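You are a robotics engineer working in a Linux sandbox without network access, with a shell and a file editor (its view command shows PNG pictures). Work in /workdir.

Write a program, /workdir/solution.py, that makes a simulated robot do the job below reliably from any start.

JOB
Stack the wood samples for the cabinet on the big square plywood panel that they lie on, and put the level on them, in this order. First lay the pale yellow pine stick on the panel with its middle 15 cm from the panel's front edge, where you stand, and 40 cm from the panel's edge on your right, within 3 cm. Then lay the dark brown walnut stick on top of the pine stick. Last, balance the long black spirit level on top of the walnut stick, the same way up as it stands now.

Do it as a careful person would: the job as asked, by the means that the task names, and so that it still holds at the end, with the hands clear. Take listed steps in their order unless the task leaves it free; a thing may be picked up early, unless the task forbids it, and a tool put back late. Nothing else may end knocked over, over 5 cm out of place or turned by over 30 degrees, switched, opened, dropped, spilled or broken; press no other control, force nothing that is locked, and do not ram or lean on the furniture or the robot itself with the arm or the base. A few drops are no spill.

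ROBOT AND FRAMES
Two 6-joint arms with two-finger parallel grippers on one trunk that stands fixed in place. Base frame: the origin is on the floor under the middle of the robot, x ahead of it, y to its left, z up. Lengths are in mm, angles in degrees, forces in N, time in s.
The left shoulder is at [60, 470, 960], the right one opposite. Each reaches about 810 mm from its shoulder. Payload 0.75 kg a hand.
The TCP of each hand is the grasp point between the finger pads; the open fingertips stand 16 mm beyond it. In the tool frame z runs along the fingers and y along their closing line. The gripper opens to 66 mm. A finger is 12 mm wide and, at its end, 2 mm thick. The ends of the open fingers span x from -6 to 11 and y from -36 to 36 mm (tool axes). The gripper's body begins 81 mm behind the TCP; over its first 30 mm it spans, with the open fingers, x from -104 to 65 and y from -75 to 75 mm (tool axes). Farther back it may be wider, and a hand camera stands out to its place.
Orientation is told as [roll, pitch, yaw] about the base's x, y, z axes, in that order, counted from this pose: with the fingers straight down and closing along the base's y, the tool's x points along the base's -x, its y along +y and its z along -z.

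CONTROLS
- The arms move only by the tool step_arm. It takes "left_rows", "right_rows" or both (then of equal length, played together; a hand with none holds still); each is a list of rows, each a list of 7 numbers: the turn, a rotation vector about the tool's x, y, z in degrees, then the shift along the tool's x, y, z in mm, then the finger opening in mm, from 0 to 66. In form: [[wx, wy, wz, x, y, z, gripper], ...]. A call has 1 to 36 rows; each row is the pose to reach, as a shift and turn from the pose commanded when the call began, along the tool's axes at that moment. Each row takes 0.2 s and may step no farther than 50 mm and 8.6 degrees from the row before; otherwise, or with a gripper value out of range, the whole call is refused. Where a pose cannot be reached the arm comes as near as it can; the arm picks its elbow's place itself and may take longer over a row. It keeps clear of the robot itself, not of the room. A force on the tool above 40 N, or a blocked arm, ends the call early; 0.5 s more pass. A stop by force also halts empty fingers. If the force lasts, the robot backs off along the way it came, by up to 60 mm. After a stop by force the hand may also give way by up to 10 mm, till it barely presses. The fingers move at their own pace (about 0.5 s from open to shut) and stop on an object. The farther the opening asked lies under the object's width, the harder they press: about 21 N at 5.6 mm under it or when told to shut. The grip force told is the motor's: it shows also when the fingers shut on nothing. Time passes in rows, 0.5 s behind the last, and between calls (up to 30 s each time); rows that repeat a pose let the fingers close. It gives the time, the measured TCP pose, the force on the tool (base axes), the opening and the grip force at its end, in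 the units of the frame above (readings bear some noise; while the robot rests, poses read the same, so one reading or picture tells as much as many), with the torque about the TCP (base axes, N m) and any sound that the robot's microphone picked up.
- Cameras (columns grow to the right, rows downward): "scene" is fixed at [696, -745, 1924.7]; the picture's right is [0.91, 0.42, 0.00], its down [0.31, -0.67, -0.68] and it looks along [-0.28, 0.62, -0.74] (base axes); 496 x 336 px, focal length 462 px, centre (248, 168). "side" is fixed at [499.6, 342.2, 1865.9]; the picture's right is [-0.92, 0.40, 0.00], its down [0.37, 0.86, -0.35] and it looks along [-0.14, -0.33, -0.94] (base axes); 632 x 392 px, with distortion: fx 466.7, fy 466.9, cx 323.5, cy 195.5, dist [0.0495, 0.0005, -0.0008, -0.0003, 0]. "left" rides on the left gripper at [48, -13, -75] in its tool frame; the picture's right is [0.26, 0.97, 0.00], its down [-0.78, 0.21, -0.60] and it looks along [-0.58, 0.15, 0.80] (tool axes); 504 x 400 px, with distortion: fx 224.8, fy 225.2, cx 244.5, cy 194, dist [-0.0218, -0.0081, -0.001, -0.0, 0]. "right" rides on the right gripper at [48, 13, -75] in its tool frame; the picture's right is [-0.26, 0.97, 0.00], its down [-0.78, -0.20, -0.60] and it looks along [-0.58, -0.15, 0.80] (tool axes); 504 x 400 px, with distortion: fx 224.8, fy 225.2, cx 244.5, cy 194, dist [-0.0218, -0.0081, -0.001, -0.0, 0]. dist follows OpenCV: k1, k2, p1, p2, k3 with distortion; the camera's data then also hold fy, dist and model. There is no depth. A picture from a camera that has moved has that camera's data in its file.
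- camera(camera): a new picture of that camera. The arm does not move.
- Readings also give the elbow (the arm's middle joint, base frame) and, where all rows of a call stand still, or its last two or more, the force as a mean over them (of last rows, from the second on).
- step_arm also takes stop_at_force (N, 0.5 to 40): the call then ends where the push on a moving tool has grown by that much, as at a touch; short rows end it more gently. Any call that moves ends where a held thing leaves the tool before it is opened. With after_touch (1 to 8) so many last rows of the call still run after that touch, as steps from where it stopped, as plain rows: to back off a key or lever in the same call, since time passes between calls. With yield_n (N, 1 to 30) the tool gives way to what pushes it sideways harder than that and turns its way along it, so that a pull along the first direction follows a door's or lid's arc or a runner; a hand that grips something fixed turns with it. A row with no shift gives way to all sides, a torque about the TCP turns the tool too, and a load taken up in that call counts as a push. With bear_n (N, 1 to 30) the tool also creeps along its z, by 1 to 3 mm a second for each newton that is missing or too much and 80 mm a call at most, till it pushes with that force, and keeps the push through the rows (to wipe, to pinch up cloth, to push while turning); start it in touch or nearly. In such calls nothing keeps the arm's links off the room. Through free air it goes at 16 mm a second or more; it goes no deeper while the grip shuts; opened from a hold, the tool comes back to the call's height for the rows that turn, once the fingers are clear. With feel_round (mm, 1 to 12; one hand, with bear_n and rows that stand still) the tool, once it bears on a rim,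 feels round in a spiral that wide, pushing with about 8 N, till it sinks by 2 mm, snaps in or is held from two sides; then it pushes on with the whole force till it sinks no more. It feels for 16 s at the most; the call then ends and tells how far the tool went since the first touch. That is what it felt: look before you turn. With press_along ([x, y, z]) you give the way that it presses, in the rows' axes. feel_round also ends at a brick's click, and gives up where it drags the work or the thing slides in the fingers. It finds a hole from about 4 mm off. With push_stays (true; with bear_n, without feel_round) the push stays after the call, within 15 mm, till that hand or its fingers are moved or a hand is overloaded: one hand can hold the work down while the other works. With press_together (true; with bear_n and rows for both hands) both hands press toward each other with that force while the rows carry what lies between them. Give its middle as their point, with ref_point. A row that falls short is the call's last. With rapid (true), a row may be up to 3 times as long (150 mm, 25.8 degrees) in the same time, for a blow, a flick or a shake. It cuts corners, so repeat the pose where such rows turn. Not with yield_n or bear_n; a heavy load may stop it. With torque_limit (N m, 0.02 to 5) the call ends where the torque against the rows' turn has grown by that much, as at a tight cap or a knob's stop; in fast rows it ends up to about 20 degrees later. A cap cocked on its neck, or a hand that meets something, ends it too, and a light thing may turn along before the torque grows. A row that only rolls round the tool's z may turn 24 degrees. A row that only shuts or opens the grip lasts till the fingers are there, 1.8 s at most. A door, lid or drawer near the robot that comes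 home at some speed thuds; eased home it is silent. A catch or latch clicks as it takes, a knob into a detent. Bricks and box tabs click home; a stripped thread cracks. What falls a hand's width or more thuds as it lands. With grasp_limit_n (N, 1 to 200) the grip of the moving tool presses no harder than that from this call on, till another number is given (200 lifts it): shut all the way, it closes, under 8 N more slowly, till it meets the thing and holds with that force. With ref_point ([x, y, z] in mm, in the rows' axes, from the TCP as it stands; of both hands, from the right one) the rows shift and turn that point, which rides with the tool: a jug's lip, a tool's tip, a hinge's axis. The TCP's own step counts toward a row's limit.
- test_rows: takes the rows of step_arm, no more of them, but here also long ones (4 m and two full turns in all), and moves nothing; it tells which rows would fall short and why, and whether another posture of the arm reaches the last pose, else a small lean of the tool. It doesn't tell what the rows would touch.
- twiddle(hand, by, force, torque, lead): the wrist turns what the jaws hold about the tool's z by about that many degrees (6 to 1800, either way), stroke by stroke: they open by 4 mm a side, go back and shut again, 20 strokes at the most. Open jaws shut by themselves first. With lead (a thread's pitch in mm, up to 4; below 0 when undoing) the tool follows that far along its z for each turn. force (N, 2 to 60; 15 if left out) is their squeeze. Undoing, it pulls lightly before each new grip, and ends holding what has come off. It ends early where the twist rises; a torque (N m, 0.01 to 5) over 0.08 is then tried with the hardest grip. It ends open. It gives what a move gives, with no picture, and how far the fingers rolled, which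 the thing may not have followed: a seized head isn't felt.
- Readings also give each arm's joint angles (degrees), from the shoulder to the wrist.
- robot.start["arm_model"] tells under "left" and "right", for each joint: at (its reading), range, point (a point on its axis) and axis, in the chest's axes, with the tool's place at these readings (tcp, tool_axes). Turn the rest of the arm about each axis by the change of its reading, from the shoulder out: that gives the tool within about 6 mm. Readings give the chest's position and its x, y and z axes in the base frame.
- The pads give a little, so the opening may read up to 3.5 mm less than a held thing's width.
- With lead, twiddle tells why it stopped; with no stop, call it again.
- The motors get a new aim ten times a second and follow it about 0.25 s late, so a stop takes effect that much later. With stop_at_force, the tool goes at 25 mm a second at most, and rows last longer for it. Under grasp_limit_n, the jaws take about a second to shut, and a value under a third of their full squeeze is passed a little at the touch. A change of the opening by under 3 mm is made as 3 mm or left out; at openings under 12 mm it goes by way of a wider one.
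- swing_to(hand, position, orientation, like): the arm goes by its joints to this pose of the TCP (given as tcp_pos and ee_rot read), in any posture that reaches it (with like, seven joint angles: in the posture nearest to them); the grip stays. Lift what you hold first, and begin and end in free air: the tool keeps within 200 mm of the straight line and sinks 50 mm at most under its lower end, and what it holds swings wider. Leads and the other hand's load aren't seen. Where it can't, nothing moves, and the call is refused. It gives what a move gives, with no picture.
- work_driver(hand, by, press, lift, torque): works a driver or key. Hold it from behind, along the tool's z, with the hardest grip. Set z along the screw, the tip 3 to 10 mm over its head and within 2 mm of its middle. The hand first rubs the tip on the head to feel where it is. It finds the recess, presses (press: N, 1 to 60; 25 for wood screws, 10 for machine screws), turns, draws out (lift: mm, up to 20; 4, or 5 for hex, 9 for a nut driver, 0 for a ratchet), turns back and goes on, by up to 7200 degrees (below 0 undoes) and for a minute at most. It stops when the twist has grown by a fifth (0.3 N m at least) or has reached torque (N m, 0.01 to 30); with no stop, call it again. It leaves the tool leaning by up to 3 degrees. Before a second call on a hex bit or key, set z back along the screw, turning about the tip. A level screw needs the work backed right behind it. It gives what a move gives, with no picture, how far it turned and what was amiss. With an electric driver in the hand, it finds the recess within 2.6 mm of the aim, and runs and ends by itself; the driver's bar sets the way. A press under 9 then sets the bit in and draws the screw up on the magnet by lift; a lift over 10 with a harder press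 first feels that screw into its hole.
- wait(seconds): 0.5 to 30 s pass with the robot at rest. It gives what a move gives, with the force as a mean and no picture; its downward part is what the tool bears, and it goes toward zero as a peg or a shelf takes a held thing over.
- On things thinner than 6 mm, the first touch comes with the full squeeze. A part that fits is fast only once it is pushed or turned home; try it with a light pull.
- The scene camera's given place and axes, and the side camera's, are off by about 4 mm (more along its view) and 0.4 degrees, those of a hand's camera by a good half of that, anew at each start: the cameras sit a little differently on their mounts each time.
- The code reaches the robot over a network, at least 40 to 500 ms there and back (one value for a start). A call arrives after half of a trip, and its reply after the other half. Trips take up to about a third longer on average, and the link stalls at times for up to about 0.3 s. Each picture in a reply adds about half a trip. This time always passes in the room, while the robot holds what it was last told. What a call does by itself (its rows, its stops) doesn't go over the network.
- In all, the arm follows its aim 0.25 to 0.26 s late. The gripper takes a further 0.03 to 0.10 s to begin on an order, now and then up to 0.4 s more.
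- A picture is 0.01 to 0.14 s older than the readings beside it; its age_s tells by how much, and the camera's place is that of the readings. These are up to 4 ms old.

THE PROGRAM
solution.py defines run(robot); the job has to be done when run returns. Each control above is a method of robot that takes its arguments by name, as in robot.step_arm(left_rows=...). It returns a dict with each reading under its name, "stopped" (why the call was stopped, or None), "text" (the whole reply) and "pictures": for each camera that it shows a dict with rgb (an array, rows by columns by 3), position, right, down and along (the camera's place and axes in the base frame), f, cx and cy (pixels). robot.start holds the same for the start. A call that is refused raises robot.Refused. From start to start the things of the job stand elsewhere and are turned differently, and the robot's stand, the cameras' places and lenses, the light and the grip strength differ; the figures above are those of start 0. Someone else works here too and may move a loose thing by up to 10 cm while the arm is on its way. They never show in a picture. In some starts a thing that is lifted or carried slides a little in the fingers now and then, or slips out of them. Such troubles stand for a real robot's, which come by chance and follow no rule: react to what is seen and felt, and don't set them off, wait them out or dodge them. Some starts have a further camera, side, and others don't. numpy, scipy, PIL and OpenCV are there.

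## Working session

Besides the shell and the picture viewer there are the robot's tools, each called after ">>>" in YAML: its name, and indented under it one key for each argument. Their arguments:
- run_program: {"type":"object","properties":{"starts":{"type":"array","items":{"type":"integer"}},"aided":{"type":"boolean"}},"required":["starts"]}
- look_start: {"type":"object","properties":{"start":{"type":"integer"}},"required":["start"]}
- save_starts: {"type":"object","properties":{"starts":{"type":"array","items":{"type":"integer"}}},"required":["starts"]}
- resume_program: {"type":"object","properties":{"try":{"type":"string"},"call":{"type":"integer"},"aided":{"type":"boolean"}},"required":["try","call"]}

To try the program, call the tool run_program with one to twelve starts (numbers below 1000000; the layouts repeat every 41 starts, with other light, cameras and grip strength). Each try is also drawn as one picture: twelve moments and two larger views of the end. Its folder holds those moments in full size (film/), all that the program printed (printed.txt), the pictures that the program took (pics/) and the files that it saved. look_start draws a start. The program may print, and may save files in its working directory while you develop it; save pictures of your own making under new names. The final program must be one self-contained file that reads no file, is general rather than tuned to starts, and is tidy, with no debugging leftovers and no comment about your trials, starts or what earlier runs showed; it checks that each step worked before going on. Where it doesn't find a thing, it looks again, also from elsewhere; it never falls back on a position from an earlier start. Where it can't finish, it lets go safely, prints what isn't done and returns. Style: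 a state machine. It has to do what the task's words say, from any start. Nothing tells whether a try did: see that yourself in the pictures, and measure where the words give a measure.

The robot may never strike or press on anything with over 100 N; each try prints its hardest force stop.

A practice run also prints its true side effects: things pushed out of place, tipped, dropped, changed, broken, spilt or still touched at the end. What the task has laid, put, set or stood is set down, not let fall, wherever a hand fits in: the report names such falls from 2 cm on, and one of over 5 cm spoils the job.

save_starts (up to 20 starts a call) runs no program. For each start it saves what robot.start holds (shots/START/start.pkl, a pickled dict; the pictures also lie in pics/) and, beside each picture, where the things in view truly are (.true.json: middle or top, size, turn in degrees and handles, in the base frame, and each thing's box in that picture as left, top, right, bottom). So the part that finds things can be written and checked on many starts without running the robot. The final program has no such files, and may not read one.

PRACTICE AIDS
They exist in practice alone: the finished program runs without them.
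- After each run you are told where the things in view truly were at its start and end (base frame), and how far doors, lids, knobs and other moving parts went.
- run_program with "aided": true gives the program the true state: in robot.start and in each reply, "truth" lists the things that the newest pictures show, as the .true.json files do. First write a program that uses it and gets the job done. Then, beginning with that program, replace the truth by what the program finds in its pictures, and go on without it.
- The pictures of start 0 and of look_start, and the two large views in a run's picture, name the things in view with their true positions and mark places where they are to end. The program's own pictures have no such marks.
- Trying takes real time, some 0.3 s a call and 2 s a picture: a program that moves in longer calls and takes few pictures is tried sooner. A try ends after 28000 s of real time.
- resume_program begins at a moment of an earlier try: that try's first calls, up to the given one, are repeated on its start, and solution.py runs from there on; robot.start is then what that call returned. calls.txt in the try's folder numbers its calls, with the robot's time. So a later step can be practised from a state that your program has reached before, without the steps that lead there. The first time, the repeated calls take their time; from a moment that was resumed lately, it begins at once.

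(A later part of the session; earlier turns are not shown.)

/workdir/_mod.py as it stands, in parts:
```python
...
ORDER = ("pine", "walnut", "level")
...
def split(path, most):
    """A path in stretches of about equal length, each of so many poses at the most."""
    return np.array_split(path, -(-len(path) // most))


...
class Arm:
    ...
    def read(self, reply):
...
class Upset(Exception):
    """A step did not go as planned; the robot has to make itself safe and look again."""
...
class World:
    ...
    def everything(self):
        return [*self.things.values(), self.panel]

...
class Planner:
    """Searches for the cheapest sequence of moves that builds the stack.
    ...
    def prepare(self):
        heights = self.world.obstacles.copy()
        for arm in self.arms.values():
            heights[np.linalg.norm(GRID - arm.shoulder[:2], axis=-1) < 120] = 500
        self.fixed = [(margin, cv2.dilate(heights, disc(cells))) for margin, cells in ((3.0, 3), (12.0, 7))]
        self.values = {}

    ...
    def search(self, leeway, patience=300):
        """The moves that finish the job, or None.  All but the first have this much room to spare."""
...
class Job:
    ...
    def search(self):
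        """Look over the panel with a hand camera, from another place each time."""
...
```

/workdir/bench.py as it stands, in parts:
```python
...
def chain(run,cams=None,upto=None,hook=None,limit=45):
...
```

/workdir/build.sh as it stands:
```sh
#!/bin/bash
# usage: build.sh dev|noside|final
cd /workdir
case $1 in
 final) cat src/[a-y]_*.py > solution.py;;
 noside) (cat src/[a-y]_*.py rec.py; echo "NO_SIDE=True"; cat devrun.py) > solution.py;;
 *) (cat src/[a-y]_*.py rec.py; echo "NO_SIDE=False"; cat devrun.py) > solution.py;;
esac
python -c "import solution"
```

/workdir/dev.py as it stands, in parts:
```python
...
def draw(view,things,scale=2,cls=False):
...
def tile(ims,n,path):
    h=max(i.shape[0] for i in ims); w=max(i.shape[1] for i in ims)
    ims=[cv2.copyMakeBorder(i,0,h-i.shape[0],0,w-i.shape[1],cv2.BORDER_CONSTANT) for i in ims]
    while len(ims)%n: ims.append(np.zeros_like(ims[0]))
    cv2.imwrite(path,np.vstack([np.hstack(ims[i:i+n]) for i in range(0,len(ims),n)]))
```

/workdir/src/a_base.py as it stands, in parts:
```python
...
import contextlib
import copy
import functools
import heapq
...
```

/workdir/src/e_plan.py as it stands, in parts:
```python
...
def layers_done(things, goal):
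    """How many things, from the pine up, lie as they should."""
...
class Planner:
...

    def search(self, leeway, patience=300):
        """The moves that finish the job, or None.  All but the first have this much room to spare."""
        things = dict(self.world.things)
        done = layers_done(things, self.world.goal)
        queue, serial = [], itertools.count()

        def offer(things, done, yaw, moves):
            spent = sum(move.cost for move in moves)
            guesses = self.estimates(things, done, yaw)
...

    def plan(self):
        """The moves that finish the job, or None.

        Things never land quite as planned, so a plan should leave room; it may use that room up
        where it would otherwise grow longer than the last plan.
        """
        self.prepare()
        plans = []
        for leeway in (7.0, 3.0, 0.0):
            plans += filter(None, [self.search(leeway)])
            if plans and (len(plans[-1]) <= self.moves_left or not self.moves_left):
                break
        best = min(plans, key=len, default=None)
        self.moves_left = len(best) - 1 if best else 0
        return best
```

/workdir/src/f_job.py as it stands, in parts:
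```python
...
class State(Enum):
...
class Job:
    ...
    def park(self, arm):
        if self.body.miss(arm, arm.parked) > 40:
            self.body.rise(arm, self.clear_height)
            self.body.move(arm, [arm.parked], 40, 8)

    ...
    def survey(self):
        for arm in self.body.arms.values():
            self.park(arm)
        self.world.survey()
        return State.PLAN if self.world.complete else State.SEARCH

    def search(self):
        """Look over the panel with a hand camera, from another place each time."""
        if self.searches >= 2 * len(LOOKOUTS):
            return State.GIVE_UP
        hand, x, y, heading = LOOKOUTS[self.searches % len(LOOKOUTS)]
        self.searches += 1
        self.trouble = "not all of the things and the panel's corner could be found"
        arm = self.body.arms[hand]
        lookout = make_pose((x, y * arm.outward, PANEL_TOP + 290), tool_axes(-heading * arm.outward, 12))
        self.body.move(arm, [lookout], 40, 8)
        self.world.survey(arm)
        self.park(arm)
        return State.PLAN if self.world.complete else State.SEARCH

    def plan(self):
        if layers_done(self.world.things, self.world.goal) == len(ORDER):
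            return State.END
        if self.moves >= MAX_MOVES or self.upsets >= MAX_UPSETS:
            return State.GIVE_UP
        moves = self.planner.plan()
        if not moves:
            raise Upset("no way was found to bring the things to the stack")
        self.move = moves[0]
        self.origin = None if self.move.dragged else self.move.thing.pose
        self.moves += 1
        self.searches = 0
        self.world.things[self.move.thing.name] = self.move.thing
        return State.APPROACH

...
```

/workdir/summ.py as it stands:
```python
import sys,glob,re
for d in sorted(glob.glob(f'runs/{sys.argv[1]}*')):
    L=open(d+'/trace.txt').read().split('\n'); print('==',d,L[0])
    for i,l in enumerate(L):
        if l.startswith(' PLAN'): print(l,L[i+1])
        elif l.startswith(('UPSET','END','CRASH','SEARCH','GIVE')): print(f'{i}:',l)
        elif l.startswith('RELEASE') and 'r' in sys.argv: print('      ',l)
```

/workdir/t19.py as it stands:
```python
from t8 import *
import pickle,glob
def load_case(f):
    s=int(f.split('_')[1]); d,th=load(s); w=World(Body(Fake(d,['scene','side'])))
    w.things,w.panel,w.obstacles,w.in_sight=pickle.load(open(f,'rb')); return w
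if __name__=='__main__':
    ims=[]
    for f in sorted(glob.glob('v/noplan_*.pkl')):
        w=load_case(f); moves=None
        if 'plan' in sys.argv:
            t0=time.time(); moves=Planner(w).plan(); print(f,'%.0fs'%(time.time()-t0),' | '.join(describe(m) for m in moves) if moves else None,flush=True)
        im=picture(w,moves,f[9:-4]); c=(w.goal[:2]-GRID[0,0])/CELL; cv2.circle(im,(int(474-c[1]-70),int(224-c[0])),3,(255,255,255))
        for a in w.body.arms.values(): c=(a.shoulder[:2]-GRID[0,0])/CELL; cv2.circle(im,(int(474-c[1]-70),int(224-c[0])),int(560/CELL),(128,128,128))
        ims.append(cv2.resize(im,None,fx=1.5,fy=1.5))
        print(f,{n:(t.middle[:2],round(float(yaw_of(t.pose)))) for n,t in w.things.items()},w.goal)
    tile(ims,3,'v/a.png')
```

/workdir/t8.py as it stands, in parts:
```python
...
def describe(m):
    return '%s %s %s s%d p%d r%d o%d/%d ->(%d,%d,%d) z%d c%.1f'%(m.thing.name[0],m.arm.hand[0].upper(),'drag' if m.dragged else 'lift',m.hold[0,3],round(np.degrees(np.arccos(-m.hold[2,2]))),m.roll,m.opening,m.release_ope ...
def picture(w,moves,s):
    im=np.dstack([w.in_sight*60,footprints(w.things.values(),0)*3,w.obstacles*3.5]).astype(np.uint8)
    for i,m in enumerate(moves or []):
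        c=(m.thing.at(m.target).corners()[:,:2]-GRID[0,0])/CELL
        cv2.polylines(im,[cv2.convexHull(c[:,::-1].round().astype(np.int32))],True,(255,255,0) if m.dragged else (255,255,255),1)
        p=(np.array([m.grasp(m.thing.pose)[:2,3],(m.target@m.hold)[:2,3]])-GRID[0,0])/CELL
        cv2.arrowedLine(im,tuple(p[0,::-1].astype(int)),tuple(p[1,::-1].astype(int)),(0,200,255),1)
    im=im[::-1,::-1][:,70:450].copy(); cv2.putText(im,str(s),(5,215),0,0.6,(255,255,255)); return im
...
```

View /workdir/v/a.png

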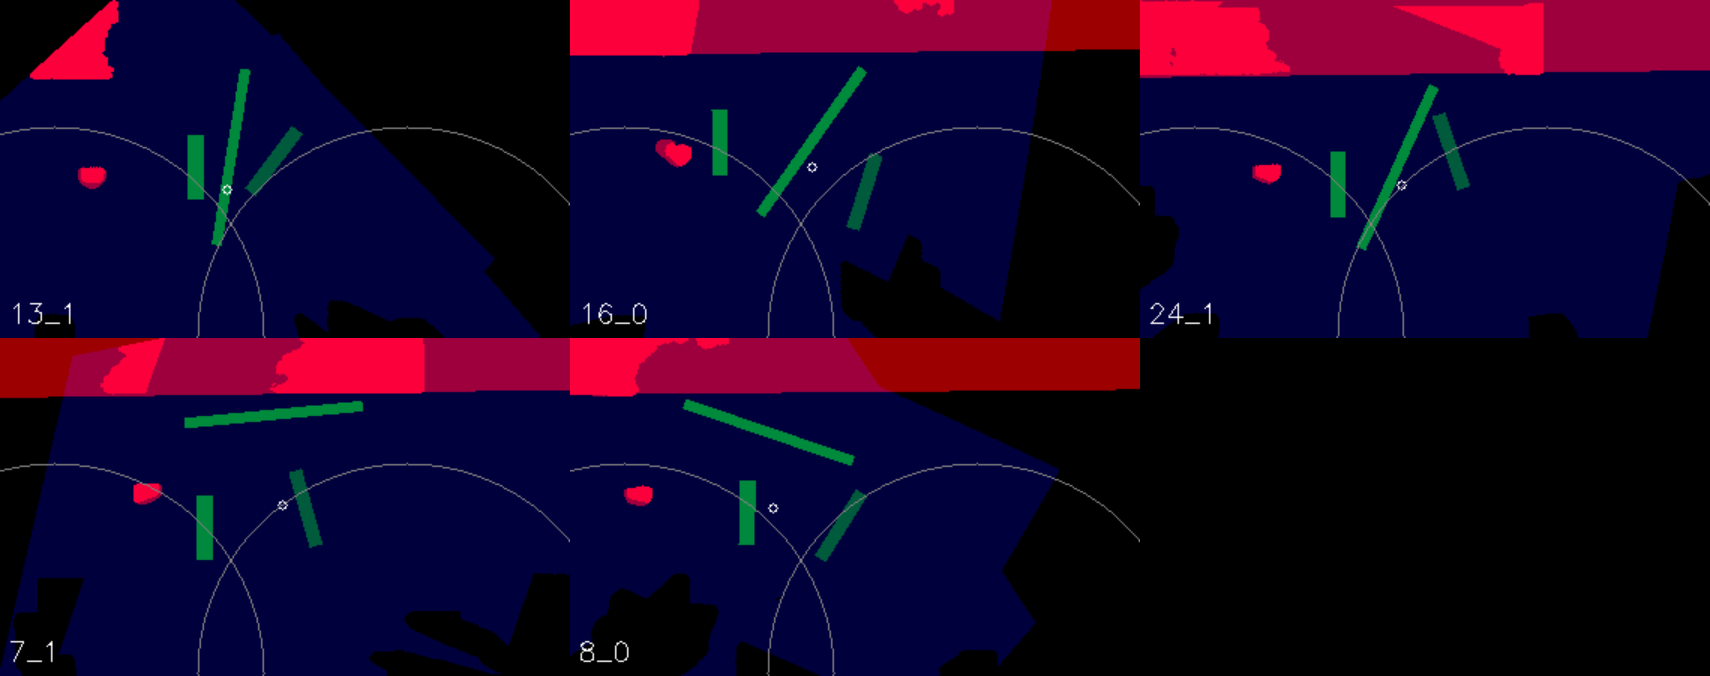

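```bash
cd /workdir && export OMP_NUM_THREADS=1 && cat > t20.py <<'EOF'
from t19 import *
from multiprocessing import Pool
import collections
def one(f):
    w=load_case(f); P=Planner(w); P.prepare(); C=collections.Counter(); sh=P.shifting; st=P.stacking
    def shifting(things,done,yaw,name):
        r=sh(things,done,yaw,name); n=sum(things[k] is not w.things[k] for k in ORDER); C[(n,done,name,bool(r))]+=1; return r
    def stacking(things,done,yaw):
        r=st(things,done,yaw); n=sum(things[k] is not w.things[k] for k in ORDER); C[(n,done,'STACK',bool(r))]+=1; return r
    P.shifting=shifting; P.stacking=stacking
    t0=time.time(); moves=P.search(0.0,int(sys.argv[1]))
    return f+' %.0fs %d\n'%(time.time()-t0,sum(C.values()))+str(sorted(C.items()))+'\n   '+('\n   '.join(describe(m) for m in moves) if moves else 'None')
with Pool(2) as p:
    for r in p.imap(one,sorted(glob.glob('v/noplan_*.pkl'))): print(r,flush=True)
EOF
timeout 570 python t20.py 2500
```

```text
v/noplan_13_1.pkl 18s 353
[((0, 0, 'STACK', False), 11), ((0, 0, 'level', False), 11), ((0, 0, 'pine', True), 5), ((0, 0, 'walnut', True), 11), ((1, 0, 'STACK', False), 94), ((1, 0, 'level', False), 63), ((1, 0, 'level', True), 27), ((1, 0, 'pine', True), 6), ((1, 0, 'walnut', True), 28), ((2, 0, 'STACK', False), 38), ((2, 0, 'STACK', True), 7), ((2, 0, 'level', False), 7), ((2, 0, 'level', True), 32), ((3, 1, 'STACK', True), 5), ((3, 1, 'level', True), 2), ((3, 1, 'walnut', True), 1), ((3, 2, 'STACK', False), 4), ((3, 2, 'STACK', True), 1)]
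   w R drag s-51 p0 r14 o62/62 ->(360,-100,-59) z0 c1.3
   l L drag s-206 p18 r0 o54/54 ->(430,-100,-59) z0 c1.5
   l L drag s-206 p0 r0 o54/54 ->(325,350,-90) z0 c1.1
   p L lift s0 p34 r0 o66/66 ->(450,11,-60) z34 c1.5
   w L lift s-18 p34 r0 o62/62 ->(450,11,-60) z79 c1.5
   l L lift s-18 p34 r0 o54/54 ->(450,11,-60) z110 c1.7
v/noplan_16_0.pkl 22s 307
[((0, 0, 'STACK', False), 6), ((0, 0, 'level', True), 6), ((0, 0, 'pine', True), 6), ((0, 0, 'walnut', True), 6), ((1, 0, 'STACK', False), 62), ((1, 0, 'level', False), 10), ((1, 0, 'level', True), 52), ((1, 0, 'pine', True), 62), ((2, 0, 'STACK', False), 19), ((2, 0, 'STACK', True), 8), ((2, 0, 'level', True), 24), ((2, 0, 'pine', True), 6), ((2, 1, 'STACK', True), 8), ((2, 1, 'level', True), 7), ((3, 2, 'STACK', False), 12), ((3, 2, 'STACK', True), 1), ((3, 2, 'level', True), 12)]
   l L drag s-206 p18 r0 o54/54 ->(395,250,-90) z0 c1.2
   p L drag s-55 p34 r0 o66/66 ->(465,0,-90) z0 c1.8
   p R lift s-18 p34 r0 o66/66 ->(509,-31,50) z34 c1.7
   w R lift s-18 p34 r0 o62/62 ->(509,-31,50) z80 c1.7
   l L drag s-206 p0 r0 o54/54 ->(395,50,-90) z0 c1.0
   l R lift s-18 p34 r0 o54/54 ->(509,-31,50) z110 c2.2
v/noplan_24_1.pkl 27s 379
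[((0, 0, 'STACK', False), 13), ((0, 0, 'level', False), 10), ((0, 0, 'level', True), 3), ((0, 0, 'pine', True), 13), ((0, 0, 'walnut', True), 12), ((1, 0, 'STACK', False), 100), ((1, 0, 'level', False), 55), ((1, 0, 'level', True), 44), ((1, 0, 'pine', True), 99), ((2, 0, 'STACK', False), 10), ((2, 0, 'level', False), 3), ((2, 0, 'level', True), 5), ((2, 0, 'pine', True), 9), ((3, 0, 'STACK', True), 1), ((3, 1, 'STACK', True), 1), ((3, 2, 'STACK', True), 1)]
   w R drag s-72 p0 r0 o62/62 ->(395,-250,29) z0 c1.0
   l R drag s0 p12 r-28 o54/54 ->(570,-300,75) z0 c2.2
   p L drag s-55 p18 r0 o66/66 ->(360,-50,-59) z0 c1.2
   p R lift s0 p24 r0 o66/66 ->(460,-83,40) z34 c1.4
   w R lift s0 p24 r0 o62/62 ->(460,-83,40) z80 c1.3
   l R lift s-18 p24 r0 o54/54 ->(460,-83,40) z110 c1.4
v/noplan_7_1.pkl 2s 0
[]
   None
v/noplan_8_0.pkl 40s 954
[((0, 0, 'STACK', True), 9), ((0, 0, 'level', False), 9), ((0, 0, 'walnut', True), 9), ((1, 0, 'STACK', True), 32), ((1, 0, 'level', True), 32), ((1, 1, 'STACK', False), 9), ((1, 1, 'level', False), 9), ((1, 1, 'walnut', True), 9), ((2, 0, 'STACK', True), 11), ((2, 0, 'level', True), 11), ((2, 1, 'STACK', True), 69), ((2, 1, 'level', True), 69), ((2, 1, 'walnut', True), 2), ((2, 2, 'STACK', False), 69), ((2, 2, 'level', True), 69), ((3, 1, 'STACK', True), 77), ((3, 1, 'level', True), 71), ((3, 2, 'STACK', False), 194), ((3, 2, 'STACK', True), 1), ((3, 2, 'level', True), 193)]
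   p L lift s0 p24 r0 o66/66 ->(502,72,-50) z34 c1.4
   w L drag s-72 p34 r0 o62/62 ->(430,0,-45) z0 c1.4
   w L lift s0 p34 r0 o62/62 ->(502,72,-50) z80 c1.4
   l R drag s-206 p34 r-28 o54/54 ->(500,-200,45) z0 c2.2
   l R lift s0 p24 r0 o54/54 ->(430,-50,105) z109 c1.7
   l L lift s0 p34 r0 o54/54 ->(502,72,-50) z110 c1.7
```

```bash
cd /workdir && export OMP_NUM_THREADS=1 && python - <<'EOF'
p='src/e_plan.py'; s=open(p).read()
s=s.replace("def search(self, leeway, patience=300):","def search(self, leeway, patience):")
s=s.replace("""        for leeway in (7.0, 3.0, 0.0):
            plans += filter(None, [self.search(leeway)])""","""        for leeway, patience in ((7.0, 500), (3.0, 500), (0.0, 2000)):
            plans += filter(None, [self.search(leeway, patience)])""")
open(p,'w').write(s)
p='src/f_job.py'; s=open(p).read()
s=s.replace("""        self.world.survey()
        return State.PLAN if self.world.complete else State.SEARCH
""","""        self.world.survey()
        return State.PLAN
""")
s=s.replace("""        self.trouble = "not all of the things and the panel's corner could be found"
        arm = self.body.arms[hand]""","""        arm = self.body.arms[hand]""")
s=s.replace("""        self.park(arm)
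        return State.PLAN if self.world.complete else State.SEARCH
""","""        self.park(arm)
        return State.PLAN
""")
s=s.replace("""    def plan(self):
        if layers_done(""","""    def plan(self):
        if not self.world.complete:
            self.trouble = "not all of the things and the panel's corner could be found"
            return State.SEARCH
        if layers_done(""")
s=s.replace("""            raise Upset("no way was found to bring the things to the stack")
""","""            self.trouble = "no way was found to bring the things to the stack"
            return State.SEARCH
""")
open(p,'w').write(s)
p='src/a_base.py'; s=open(p).read(); s=s.replace("import copy\n",""); open(p,'w').write(s)
EOF
./build.sh noside
```

```text
(no output)
```

>>> run_program:
  starts: [41,42,43,44,45,46,47,48,49,50,51,52]
  aided: true

```text
start 41: the program ran to its end; ended at 203 s after 149 calls; force stops 0; side effects: none; picture: runs/013_start41/film.png
truly, at the start (base frame, mm): pine offcut middle [397.0, 200.0, 955.0], turned -90.0 degrees; square plywood panel middle [1014.0, 439.0, 926.0], turned -89.0 degrees; walnut offcut middle [367.0, -26.0, 947.0], turned -175.0 degrees; spirit level middle [594.0, 38.0, 955.0], turned -82.0 degrees; tape measure middle [450.0, 430.0, 965.0], turned -90.0 degrees
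truly, at the end (base frame, mm): pine offcut middle [403.0, 66.0, 955.0], turned -108.0 degrees; square plywood panel middle [1014.0, 439.0, 926.0], turned -89.0 degrees; walnut offcut middle [403.0, 68.0, 993.0], turned 160.0 degrees; spirit level middle [403.0, 67.0, 1031.0], turned -22.0 degrees; tape measure middle [450.0, 430.0, 965.0], turned -90.0 degrees

start 42: the program ran to its end; ended at 187 s after 151 calls; force stops 0; side effects: none; picture: runs/013_start42/film.png
truly, at the start (base frame, mm): pine offcut middle [356.0, 210.0, 955.0], turned -90.0 degrees; square plywood panel middle [1014.0, 339.0, 926.0], turned -89.0 degrees; walnut offcut middle [380.0, -168.0, 947.0], turned -124.0 degrees; spirit level middle [521.0, -123.0, 955.0], turned 98.0 degrees; tape measure middle [450.0, 330.0, 965.0], turned -90.0 degrees
truly, at the end (base frame, mm): pine offcut middle [411.0, -35.0, 955.0], turned 179.0 degrees; square plywood panel middle [1014.0, 339.0, 926.0], turned -89.0 degrees; walnut offcut middle [412.0, -32.0, 993.0], turned -90.0 degrees; spirit level middle [415.0, -31.0, 1031.0], turned 90.0 degrees; tape measure middle [450.0, 330.0, 965.0], turned -90.0 degrees

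start 43: the program ran to its end; ended at 279 s after 204 calls; force stops 0; side effects: none; picture: runs/013_start43/film.png
truly, at the start (base frame, mm): pine offcut middle [551.0, 207.0, 955.0], turned -90.0 degrees; square plywood panel middle [1064.0, 289.0, 926.0], turned -89.0 degrees; walnut offcut middle [468.0, -207.0, 947.0], turned 158.0 degrees; spirit level middle [626.0, -91.0, 955.0], turned 82.0 degrees
truly, at the end (base frame, mm): pine offcut middle [456.0, -81.0, 955.0], turned 120.0 degrees; square plywood panel middle [1064.0, 289.0, 926.0], turned -89.0 degrees; walnut offcut middle [456.0, -78.0, 993.0], turned -150.0 degrees; spirit level middle [455.0, -83.0, 1031.0], turned 29.0 degrees

start 44: the program ran to its end; ended at 488 s after 279 calls; force stops 0; side effects: none; picture: runs/013_start44/film.png
truly, at the start (base frame, mm): pine offcut middle [413.0, 81.0, 955.0], turned -90.0 degrees; square plywood panel middle [1014.0, 339.0, 926.0], turned -89.0 degrees; walnut offcut middle [390.0, -252.0, 947.0], turned -60.0 degrees; spirit level middle [550.0, 67.0, 955.0], turned -97.0 degrees; tape measure middle [450.0, 330.0, 965.0], turned -90.0 degrees
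truly, at the end (base frame, mm): pine offcut middle [403.0, -32.0, 955.0], turned 169.0 degrees; square plywood panel middle [1014.0, 339.0, 926.0], turned -89.0 degrees; walnut offcut middle [402.0, -31.0, 993.0], turned -101.0 degrees; spirit level middle [402.0, -29.0, 1031.0], turned -101.0 degrees; tape measure middle [450.0, 330.0, 965.0], turned -90.0 degrees

start 45: the program ran to its end; ended at 273 s after 194 calls; force stops 0; side effects: none; picture: runs/013_start45/film.png
truly, at the start (base frame, mm): pine offcut middle [366.0, 268.0, 955.0], turned -90.0 degrees; square plywood panel middle [1014.0, 389.0, 926.0], turned -89.0 degrees; walnut offcut middle [366.0, -68.0, 947.0], turned 55.0 degrees; spirit level middle [561.0, -84.0, 955.0], turned 95.0 degrees; tape measure middle [450.0, 380.0, 965.0], turned -90.0 degrees
truly, at the end (base frame, mm): pine offcut middle [402.0, 19.0, 955.0], turned -140.0 degrees; square plywood panel middle [1014.0, 389.0, 926.0], turned -89.0 degrees; walnut offcut middle [397.0, 22.0, 993.0], turned 130.0 degrees; spirit level middle [395.0, 23.0, 1031.0], turned 130.0 degrees; tape measure middle [450.0, 380.0, 965.0], turned -90.0 degrees

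start 46: the program ran to its end; ended at 205 s after 155 calls; force stops 0; side effects: none; picture: runs/013_start46/film.png
truly, at the start (base frame, mm): pine offcut middle [424.0, 113.0, 955.0], turned -90.0 degrees; square plywood panel middle [1014.0, 339.0, 926.0], turned -89.0 degrees; walnut offcut middle [324.0, -111.0, 947.0], turned 134.0 degrees; spirit level middle [550.0, -20.0, 955.0], turned -90.0 degrees; tape measure middle [450.0, 330.0, 965.0], turned -90.0 degrees
truly, at the end (base frame, mm): pine offcut middle [405.0, -34.0, 955.0], turned -179.0 degrees; square plywood panel middle [1014.0, 339.0, 926.0], turned -89.0 degrees; walnut offcut middle [405.0, -33.0, 993.0], turned 91.0 degrees; spirit level middle [407.0, -30.0, 1031.0], turned -90.0 degrees; tape measure middle [450.0, 330.0, 965.0], turned -90.0 degrees

start 47: the program ran to its end; ended at 276 s after 210 calls; force stops 0; side effects: none; picture: runs/013_start47/film.png
truly, at the start (base frame, mm): pine offcut middle [529.0, 195.0, 955.0], turned -90.0 degrees; square plywood panel middle [1114.0, 339.0, 926.0], turned -89.0 degrees; walnut offcut middle [490.0, -250.0, 947.0], turned 164.0 degrees; spirit level middle [553.0, 23.0, 955.0], turned -169.0 degrees
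truly, at the end (base frame, mm): pine offcut middle [505.0, -33.0, 955.0], turned 130.0 degrees; square plywood panel middle [1114.0, 339.0, 926.0], turned -89.0 degrees; walnut offcut middle [503.0, -33.0, 993.0], turned -139.0 degrees; spirit level middle [500.0, -30.0, 1031.0], turned -139.0 degrees

start 48: the program ran to its end; ended at 283 s after 209 calls; force stops 0; side effects: none; picture: runs/013_start48/film.png
truly, at the start (base frame, mm): pine offcut middle [447.0, 77.0, 955.0], turned -90.0 degrees; square plywood panel middle [1114.0, 239.0, 926.0], turned -89.0 degrees; walnut offcut middle [497.0, -191.0, 947.0], turned -165.0 degrees; spirit level middle [665.0, -146.0, 955.0], turned -92.0 degrees
truly, at the end (base frame, mm): pine offcut middle [506.0, -134.0, 955.0], turned -49.0 degrees; square plywood panel middle [1114.0, 239.0, 926.0], turned -89.0 degrees; walnut offcut middle [505.0, -127.0, 993.0], turned -140.0 degrees; spirit level middle [505.0, -128.0, 1031.0], turned -140.0 degrees

start 49: the program ran to its end; ended at 278 s after 192 calls; force stops 0; side effects: tape was pushed out of place; picture: runs/013_start49/film.png
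truly, at the start (base frame, mm): pine offcut middle [495.0, 142.0, 955.0], turned -90.0 degrees; square plywood panel middle [1114.0, 439.0, 926.0], turned -89.0 degrees; walnut offcut middle [461.0, -108.0, 947.0], turned -32.0 degrees; spirit level middle [687.0, 176.0, 955.0], turned 77.0 degrees; tape measure middle [550.0, 430.0, 965.0], turned -90.0 degrees
truly, at the end (base frame, mm): pine offcut middle [501.0, 64.0, 955.0], turned -131.0 degrees; square plywood panel middle [1114.0, 439.0, 926.0], turned -89.0 degrees; walnut offcut middle [500.0, 70.0, 993.0], turned -41.0 degrees; spirit level middle [500.0, 70.0, 1031.0], turned 140.0 degrees; tape measure middle [507.0, 446.0, 965.0], turned -152.0 degrees

start 50: the program ran to its end; ended at 204 s after 159 calls; force stops 0; side effects: none; picture: runs/013_start50/film.png
truly, at the start (base frame, mm): pine offcut middle [365.0, 150.0, 955.0], turned -90.0 degrees; square plywood panel middle [1014.0, 339.0, 926.0], turned -89.0 degrees; walnut offcut middle [389.0, -164.0, 947.0], turned -37.0 degrees; spirit level middle [540.0, -2.0, 955.0], turned 90.0 degrees; tape measure middle [450.0, 330.0, 965.0], turned -90.0 degrees
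truly, at the end (base frame, mm): pine offcut middle [404.0, -33.0, 955.0], turned -180.0 degrees; square plywood panel middle [1014.0, 339.0, 926.0], turned -89.0 degrees; walnut offcut middle [403.0, -32.0, 993.0], turned -90.0 degrees; spirit level middle [404.0, -31.0, 1031.0], turned 89.0 degrees; tape measure middle [450.0, 330.0, 965.0], turned -90.0 degrees

start 51: the program ran to its end; ended at 226 s after 152 calls; force stops 0; side effects: none; picture: runs/013_start51/film.png
truly, at the start (base frame, mm): pine offcut middle [371.0, 258.0, 955.0], turned -90.0 degrees; square plywood panel middle [1014.0, 339.0, 926.0], turned -89.0 degrees; walnut offcut middle [343.0, -215.0, 947.0], turned 54.0 degrees; spirit level middle [576.0, 7.0, 955.0], turned 101.0 degrees; tape measure middle [450.0, 330.0, 965.0], turned -90.0 degrees
truly, at the end (base frame, mm): pine offcut middle [406.0, -34.0, 955.0], turned -160.0 degrees; square plywood panel middle [1014.0, 339.0, 926.0], turned -89.0 degrees; walnut offcut middle [408.0, -34.0, 993.0], turned 111.0 degrees; spirit level middle [407.0, -34.0, 1031.0], turned 111.0 degrees; tape measure middle [450.0, 330.0, 965.0], turned -90.0 degrees

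start 52: the program ran to its end; ended at 231 s after 181 calls; force stops 0; side effects: none; picture: runs/013_start52/film.png
truly, at the start (base frame, mm): pine offcut middle [339.0, 157.0, 955.0], turned -90.0 degrees; square plywood panel middle [1014.0, 339.0, 926.0], turned -89.0 degrees; walnut offcut middle [408.0, -144.0, 947.0], turned 74.0 degrees; spirit level middle [595.0, -36.0, 955.0], turned 94.0 degrees; tape measure middle [450.0, 330.0, 965.0], turned -90.0 degrees
truly, at the end (base frame, mm): pine offcut middle [407.0, -35.0, 955.0], turned -180.0 degrees; square plywood panel middle [1014.0, 339.0, 926.0], turned -89.0 degrees; walnut offcut middle [408.0, -33.0, 993.0], turned 92.0 degrees; spirit level middle [409.0, -32.0, 1031.0], turned 92.0 degrees; tape measure middle [450.0, 330.0, 965.0], turned -90.0 degrees
```

```bash
cd /workdir && export OMP_NUM_THREADS=1 && python summ.py 013 | cut -c1-200; cat t12.py
```

```text
== runs/013_start41 cameras ['scene']
6: SEARCH 
 PLAN 1.5s     pine L lift s0 p12 r0 o66/66 (401,212,0)->(408,78,-20) z34 c1.1
 PLAN 1.3s     walnut L lift s0 p24 r0 o62/62 (370,-15,5)->(406,77,-18) z80 c1.5
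 PLAN 1.3s     level L drag s-206 p0 r14 o54/54 (598,47,-82)->(570,350,-75) z0 c1.3
 PLAN 1.3s     level L lift s0 p24 r0 o54/54 (562,357,-75)->(406,79,-20) z110 c1.4
197: END moves 4 upsets 0
== runs/013_start42 cameras ['scene']
7: SEARCH 
 PLAN 1.5s     walnut R drag s0 p0 r0 o62/62 (384,-167,56)->(325,-250,59) z0 c0.9
 PLAN 1.2s     pine L lift s0 p34 r0 o66/66 (359,209,0)->(409,-30,-90) z34 c1.7
 PLAN 1.2s     walnut R lift s0 p24 r0 o62/62 (321,-252,60)->(415,-34,89) z80 c1.4
 PLAN 1.2s     level R lift s-18 p34 r0 o54/54 (525,-122,98)->(417,-32,89) z110 c1.7
199: END moves 4 upsets 0
== runs/013_start43 cameras ['scene']
6: SEARCH 
 PLAN 2.2s     pine L drag s-36 p12 r0 o66/66 (547,204,0)->(360,0,-75) z0 c1.2
 PLAN 1.4s     pine R lift s0 p24 r0 o66/66 (360,1,105)->(450,-83,29) z34 c1.4
 PLAN 1.4s     walnut R lift s0 p24 r0 o62/62 (462,-210,-21)->(451,-84,29) z80 c1.3
 PLAN 1.3s     level R drag s-206 p0 r-14 o54/54 (620,-94,81)->(535,-200,59) z0 c1.3
 PLAN 1.2s     level R lift s0 p24 r0 o54/54 (533,-196,60)->(451,-81,29) z110 c1.4
264: END moves 5 upsets 0
== runs/013_start44 cameras ['scene']
7: SEARCH 
 PLAN 1.6s     pine L lift s0 p34 r0 o66/66 (403,93,0)->(395,-20,-100) z34 c1.6
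50: UPSET the pine was not where it had been
 PLAN 2.3s     pine L lift s0 p34 r0 o66/66 (405,95,0)->(395,-20,-100) z34 c1.6
128: UPSET the pine was not where it had been
 PLAN 2.1s     pine L lift s0 p34 r0 o66/66 (407,94,0)->(395,-20,-100) z34 c1.6
 PLAN 1.1s     walnut R lift s0 p24 r0 o62/62 (382,-241,120)->(394,-20,79) z79 c1.4
 PLAN 1.4s     level R drag s-206 p34 r0 o54/54 (540,79,83)->(500,-100,75) z0 c1.2
 PLAN 1.3s     level R lift s0 p34 r0 o54/54 (499,-104,75)->(393,-20,79) z110 c1.4
359: END moves 6 upsets 2
== runs/013_start45 cameras ['scene']
7: SEARCH 
 PLAN 2.0s     walnut R drag s-36 p0 r0 o62/62 (361,-57,54)->(325,-50,119) z0 c1.0
 PLAN 1.3s     pine L lift s0 p24 r0 o66/66 (360,279,0)->(399,28,-50) z34 c1.4
 PLAN 1.3s     walnut L lift s0 p24 r0 o62/62 (327,-49,-59)->(396,28,-50) z79 c1.2
 PLAN 1.4s     level L drag s-206 p18 r14 o54/54 (555,-75,-84)->(465,100,-59) z0 c1.3
 PLAN 1.1s     level L lift s0 p24 r0 o54/54 (467,100,-59)->(392,32,-50) z110 c1.3
254: END moves 5 upsets 0
== runs/013_start46 cameras ['scene']
8: SEARCH 
 PLAN 1.7s     pine L lift s0 p34 r0 o66/66 (420,113,0)->(400,-33,-90) z34 c1.6
 PLAN 1.3s     walnut R lift s0 p24 r0 o62/62 (320,-112,134)->(402,-35,90) z79 c1.3
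 PLAN 1.2s     level R drag s-206 p0 r-14 o54/54 (546,-21,90)->(500,-100,75) z0 c1.2
 PLAN 1.2s     level R lift s-36 p34 r0 o54/54 (499,-98,73)->(401,-35,91) z110 c1.6
203: END moves 4 upsets 0
== runs/013_start47 cameras ['scene']
7: SEARCH 
 PLAN 3.6s     level R drag s-206 p18 r0 o54/54 (559,34,11)->(535,-150,0) z0 c1.2
 PLAN 2.3s     pine L drag s-55 p18 r0 o66/66 (532,208,0)->(395,0,-90) z0 c1.3
 PLAN 1.3s     pine R lift s0 p34 r0 o66/66 (399,-7,90)->(507,-25,40) z34 c1.5
 PLAN 1.3s     walnut R lift s-18 p34 r0 o62/62 (493,-243,-15)->(508,-23,40) z80 c1.7
 PLAN 1.4s     level R drag s-206 p0 r0 o54/54 (533,-142,0)->(535,-200,0) z0 c0.9
 PLAN 0.9s     level R lift s-36 p34 r0 o54/54 (533,-195,0)->(505,-22,40) z110 c1.7
283: END moves 6 upsets 0
== runs/013_start48 cameras ['scene']
6: SEARCH 
 PLAN 1.9s     level R drag s-206 p34 r-14 o54/54 (665,-152,88)->(570,-300,45) z0 c1.7
 PLAN 1.5s     walnut R drag s-36 p0 r0 o62/62 (497,-196,15)->(465,-250,14) z0 c0.9
 PLAN 2.2s     pine R drag s-55 p34 r14 o66/66 (447,72,0)->(465,-100,0) z0 c1.6
 PLAN 1.3s     pine R lift s0 p24 r0 o66/66 (467,-99,0)->(505,-136,40) z34 c1.3
 PLAN 1.3s     walnut R lift s-36 p12 r0 o62/62 (465,-251,14)->(506,-140,40) z80 c1.3
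 PLAN 1.4s     level R lift s0 p24 r0 o54/54 (570,-294,45)->(505,-132,40) z110 c1.4
282: END moves 6 upsets 0
== runs/013_start49 cameras ['scene']
7: SEARCH 
 PLAN 1.8s     pine L lift s-18 p24 r0 o66/66 (505,141,0)->(515,64,-40) z34 c1.4
 PLAN 1.3s     level L drag s-118 p0 r41 o54/54 (699,177,-103)->(570,200,-59) z0 c2.7
 PLAN 1.3s     walnut L drag s-72 p34 r-14 o62/62 (473,-111,-31)->(430,-50,-59) z0 c1.5
 PLAN 1.3s     walnut L lift s-18 p34 r0 o62/62 (431,-51,-59)->(513,62,-40) z80 c1.5
 PLAN 1.3s     level L lift s-18 p34 r0 o54/54 (566,196,-59)->(511,69,-40) z110 c1.5
252: END moves 5 upsets 0
== runs/013_start50 cameras ['scene']
7: SEARCH 
 PLAN 1.8s     pine L lift s0 p34 r0 o66/66 (365,151,0)->(405,-27,-90) z34 c1.6
 PLAN 1.4s     walnut R lift s-18 p24 r0 o62/62 (389,-161,143)->(403,-31,90) z79 c1.4
 PLAN 1.2s     level R drag s-206 p18 r0 o54/54 (539,-1,89)->(500,-150,90) z0 c1.2
 PLAN 1.4s     level R lift s0 p34 r0 o54/54 (502,-153,89)->(404,-28,89) z110 c1.4
207: END moves 4 upsets 0
== runs/013_start51 cameras ['scene']
7: SEARCH 
 PLAN 1.8s     pine L lift s-18 p24 r0 o66/66 (366,269,0)->(403,-22,-70) z34 c1.5
 PLAN 1.2s     walnut R lift s0 p34 r0 o62/62 (342,-207,54)->(404,-25,110) z80 c1.6
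 PLAN 1.4s     level L drag s-206 p18 r0 o54/54 (573,16,-78)->(500,50,-59) z0 c1.1
 PLAN 1.1s     level L lift s-36 p34 r0 o54/54 (497,47,-59)->(406,-25,-68) z110 c1.6
200: END moves 4 upsets 0
== runs/013_start52 cameras ['scene']
7: SEARCH 
 PLAN 2.1s     walnut R drag s-18 p0 r0 o62/62 (407,-141,74)->(465,-200,75) z0 c0.9
 PLAN 0.9s     pine L lift s0 p34 r0 o66/66 (337,160,0)->(404,-27,-90) z34 c1.6
 PLAN 1.3s     walnut R lift s0 p24 r0 o62/62 (468,-198,75)->(406,-31,90) z80 c1.3
 PLAN 1.3s     level R drag s-206 p18 r-14 o54/54 (594,-31,94)->(500,-150,90) z0 c1.4
 PLAN 1.2s     level R lift s0 p34 r0 o54/54 (499,-150,90)->(406,-28,92) z110 c1.5
241: END moves 5 upsets 0
"""plan from a snapshot: t12.py RUN idx"""
from replay import *
from t8 import describe,picture
import time
if __name__=='__main__':
    w,go,T,name=restore(sys.argv[1],int(sys.argv[2])); go()
    print({n:(t.middle,round(float(yaw_of(t.pose)),1)) for n,t in w.things.items()})
    P=Planner(w)
    for nm in ('stacking','shifting'):
        def wrapit(f,nm):
            cnt=[0]
            def g(things,done,yaw,*a):
                r=f(things,done,yaw,*a); cnt[0]+=1
                if cnt[0]<=int(sys.argv[3]): print(nm,done,round(float(yaw)),a,P.leeway,[describe(m) for m in r])
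                return r
            return g
        setattr(P,nm,wrapit(getattr(P,nm),nm))
    t0=time.time(); moves=P.plan(); print(time.time()-t0,[describe(m) for m in moves or []])
    cv2.imwrite('v/a.png',cv2.resize(picture(w,moves,0),None,fx=3,fy=3,interpolation=0))
```

View /workdir/runs/013_start49/film.png

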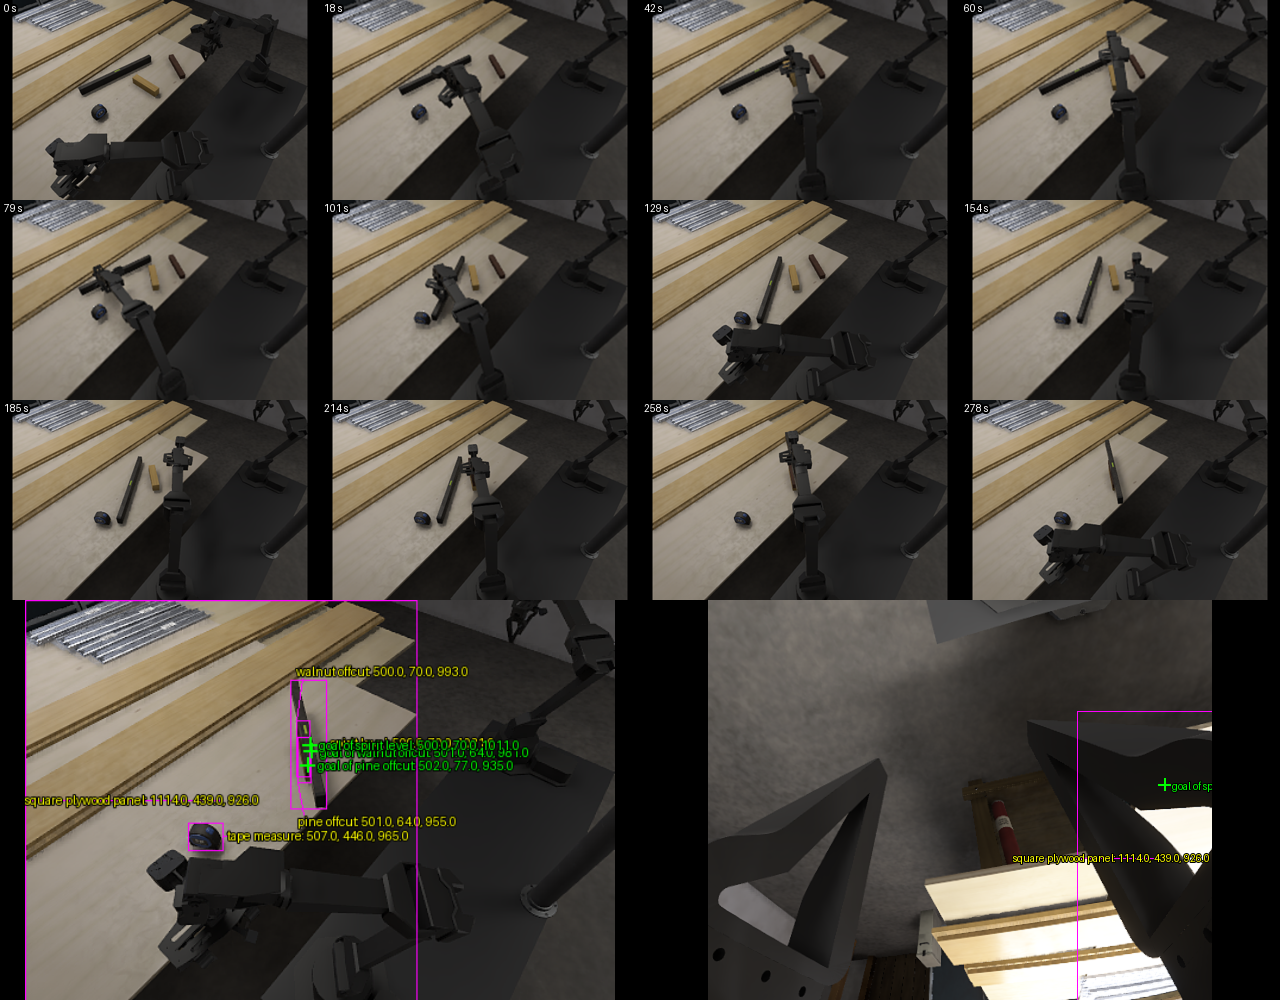

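```bash
cd /workdir && export OMP_NUM_THREADS=1 && grep -n "SURVEY\[" runs/013_start49/trace.txt | cut -c1-250 | head -4; cat > t21.py <<'EOF'
"""obstacle maps along a run"""
from bench import *
from t8 import picture
run=sys.argv[1]; ims=[]
for i in map(int,sys.argv[2].split(',')):
    w,T,out=chain(run,upto=i,limit=999)
    row=[cv2.resize(draw(v,w.everything(),1),(560,400)) for v in w.views][:2]
    ims+=[cv2.resize(picture(w,None,i),None,fx=1.6,fy=1.6)]+row+[np.zeros((5,5,3),np.uint8)]*(2-len(row))
tile(ims,3,'v/a.png')
EOF
python t21.py 013_start49 0,1,7
```

```text
6: SURVEY[0] 2.5s corner True goal [517.0  64.7] l(701,178,955|77.1) w(475,-111,947|148.2) p(506,142,955|0.1)  TRUTH p(495,142,955|0.0 t0.0) w(461,-108,947|-32.0 t0.0) l(687,176,955|77.0 t0.0)
10: SURVEY[1] 0.7s corner True goal [515.7  65.0] l(700,177,955|76.9) w(474,-112,947|148.2) p(506,141,955|-0.0)  TRUTH p(495,142,955|0.0 t0.0) w(461,-108,947|-32.0 t0.0) l(687,176,955|77.0 t0.0)
64: SURVEY[7] 0.4s corner True goal [515.7  65.0] l(700,177,955|76.9) w(474,-111,947|148.1) p(514,63,955|-40.8)  TRUTH p(501,64,955|-41.0 t0.0) w(461,-108,947|-32.0 t0.0) l(687,176,955|77.0 t0.0)
115: SURVEY[10] 0.4s corner True goal [515.7  65.0] l(566,197,955|-59.1) w(474,-111,947|148.2) p(514,63,955|-40.8)  TRUTH p(501,64,955|-41.0 t0.0) w(461,-108,947|-32.0 t0.0) l(555,198,955|121.0 t0.0)
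```

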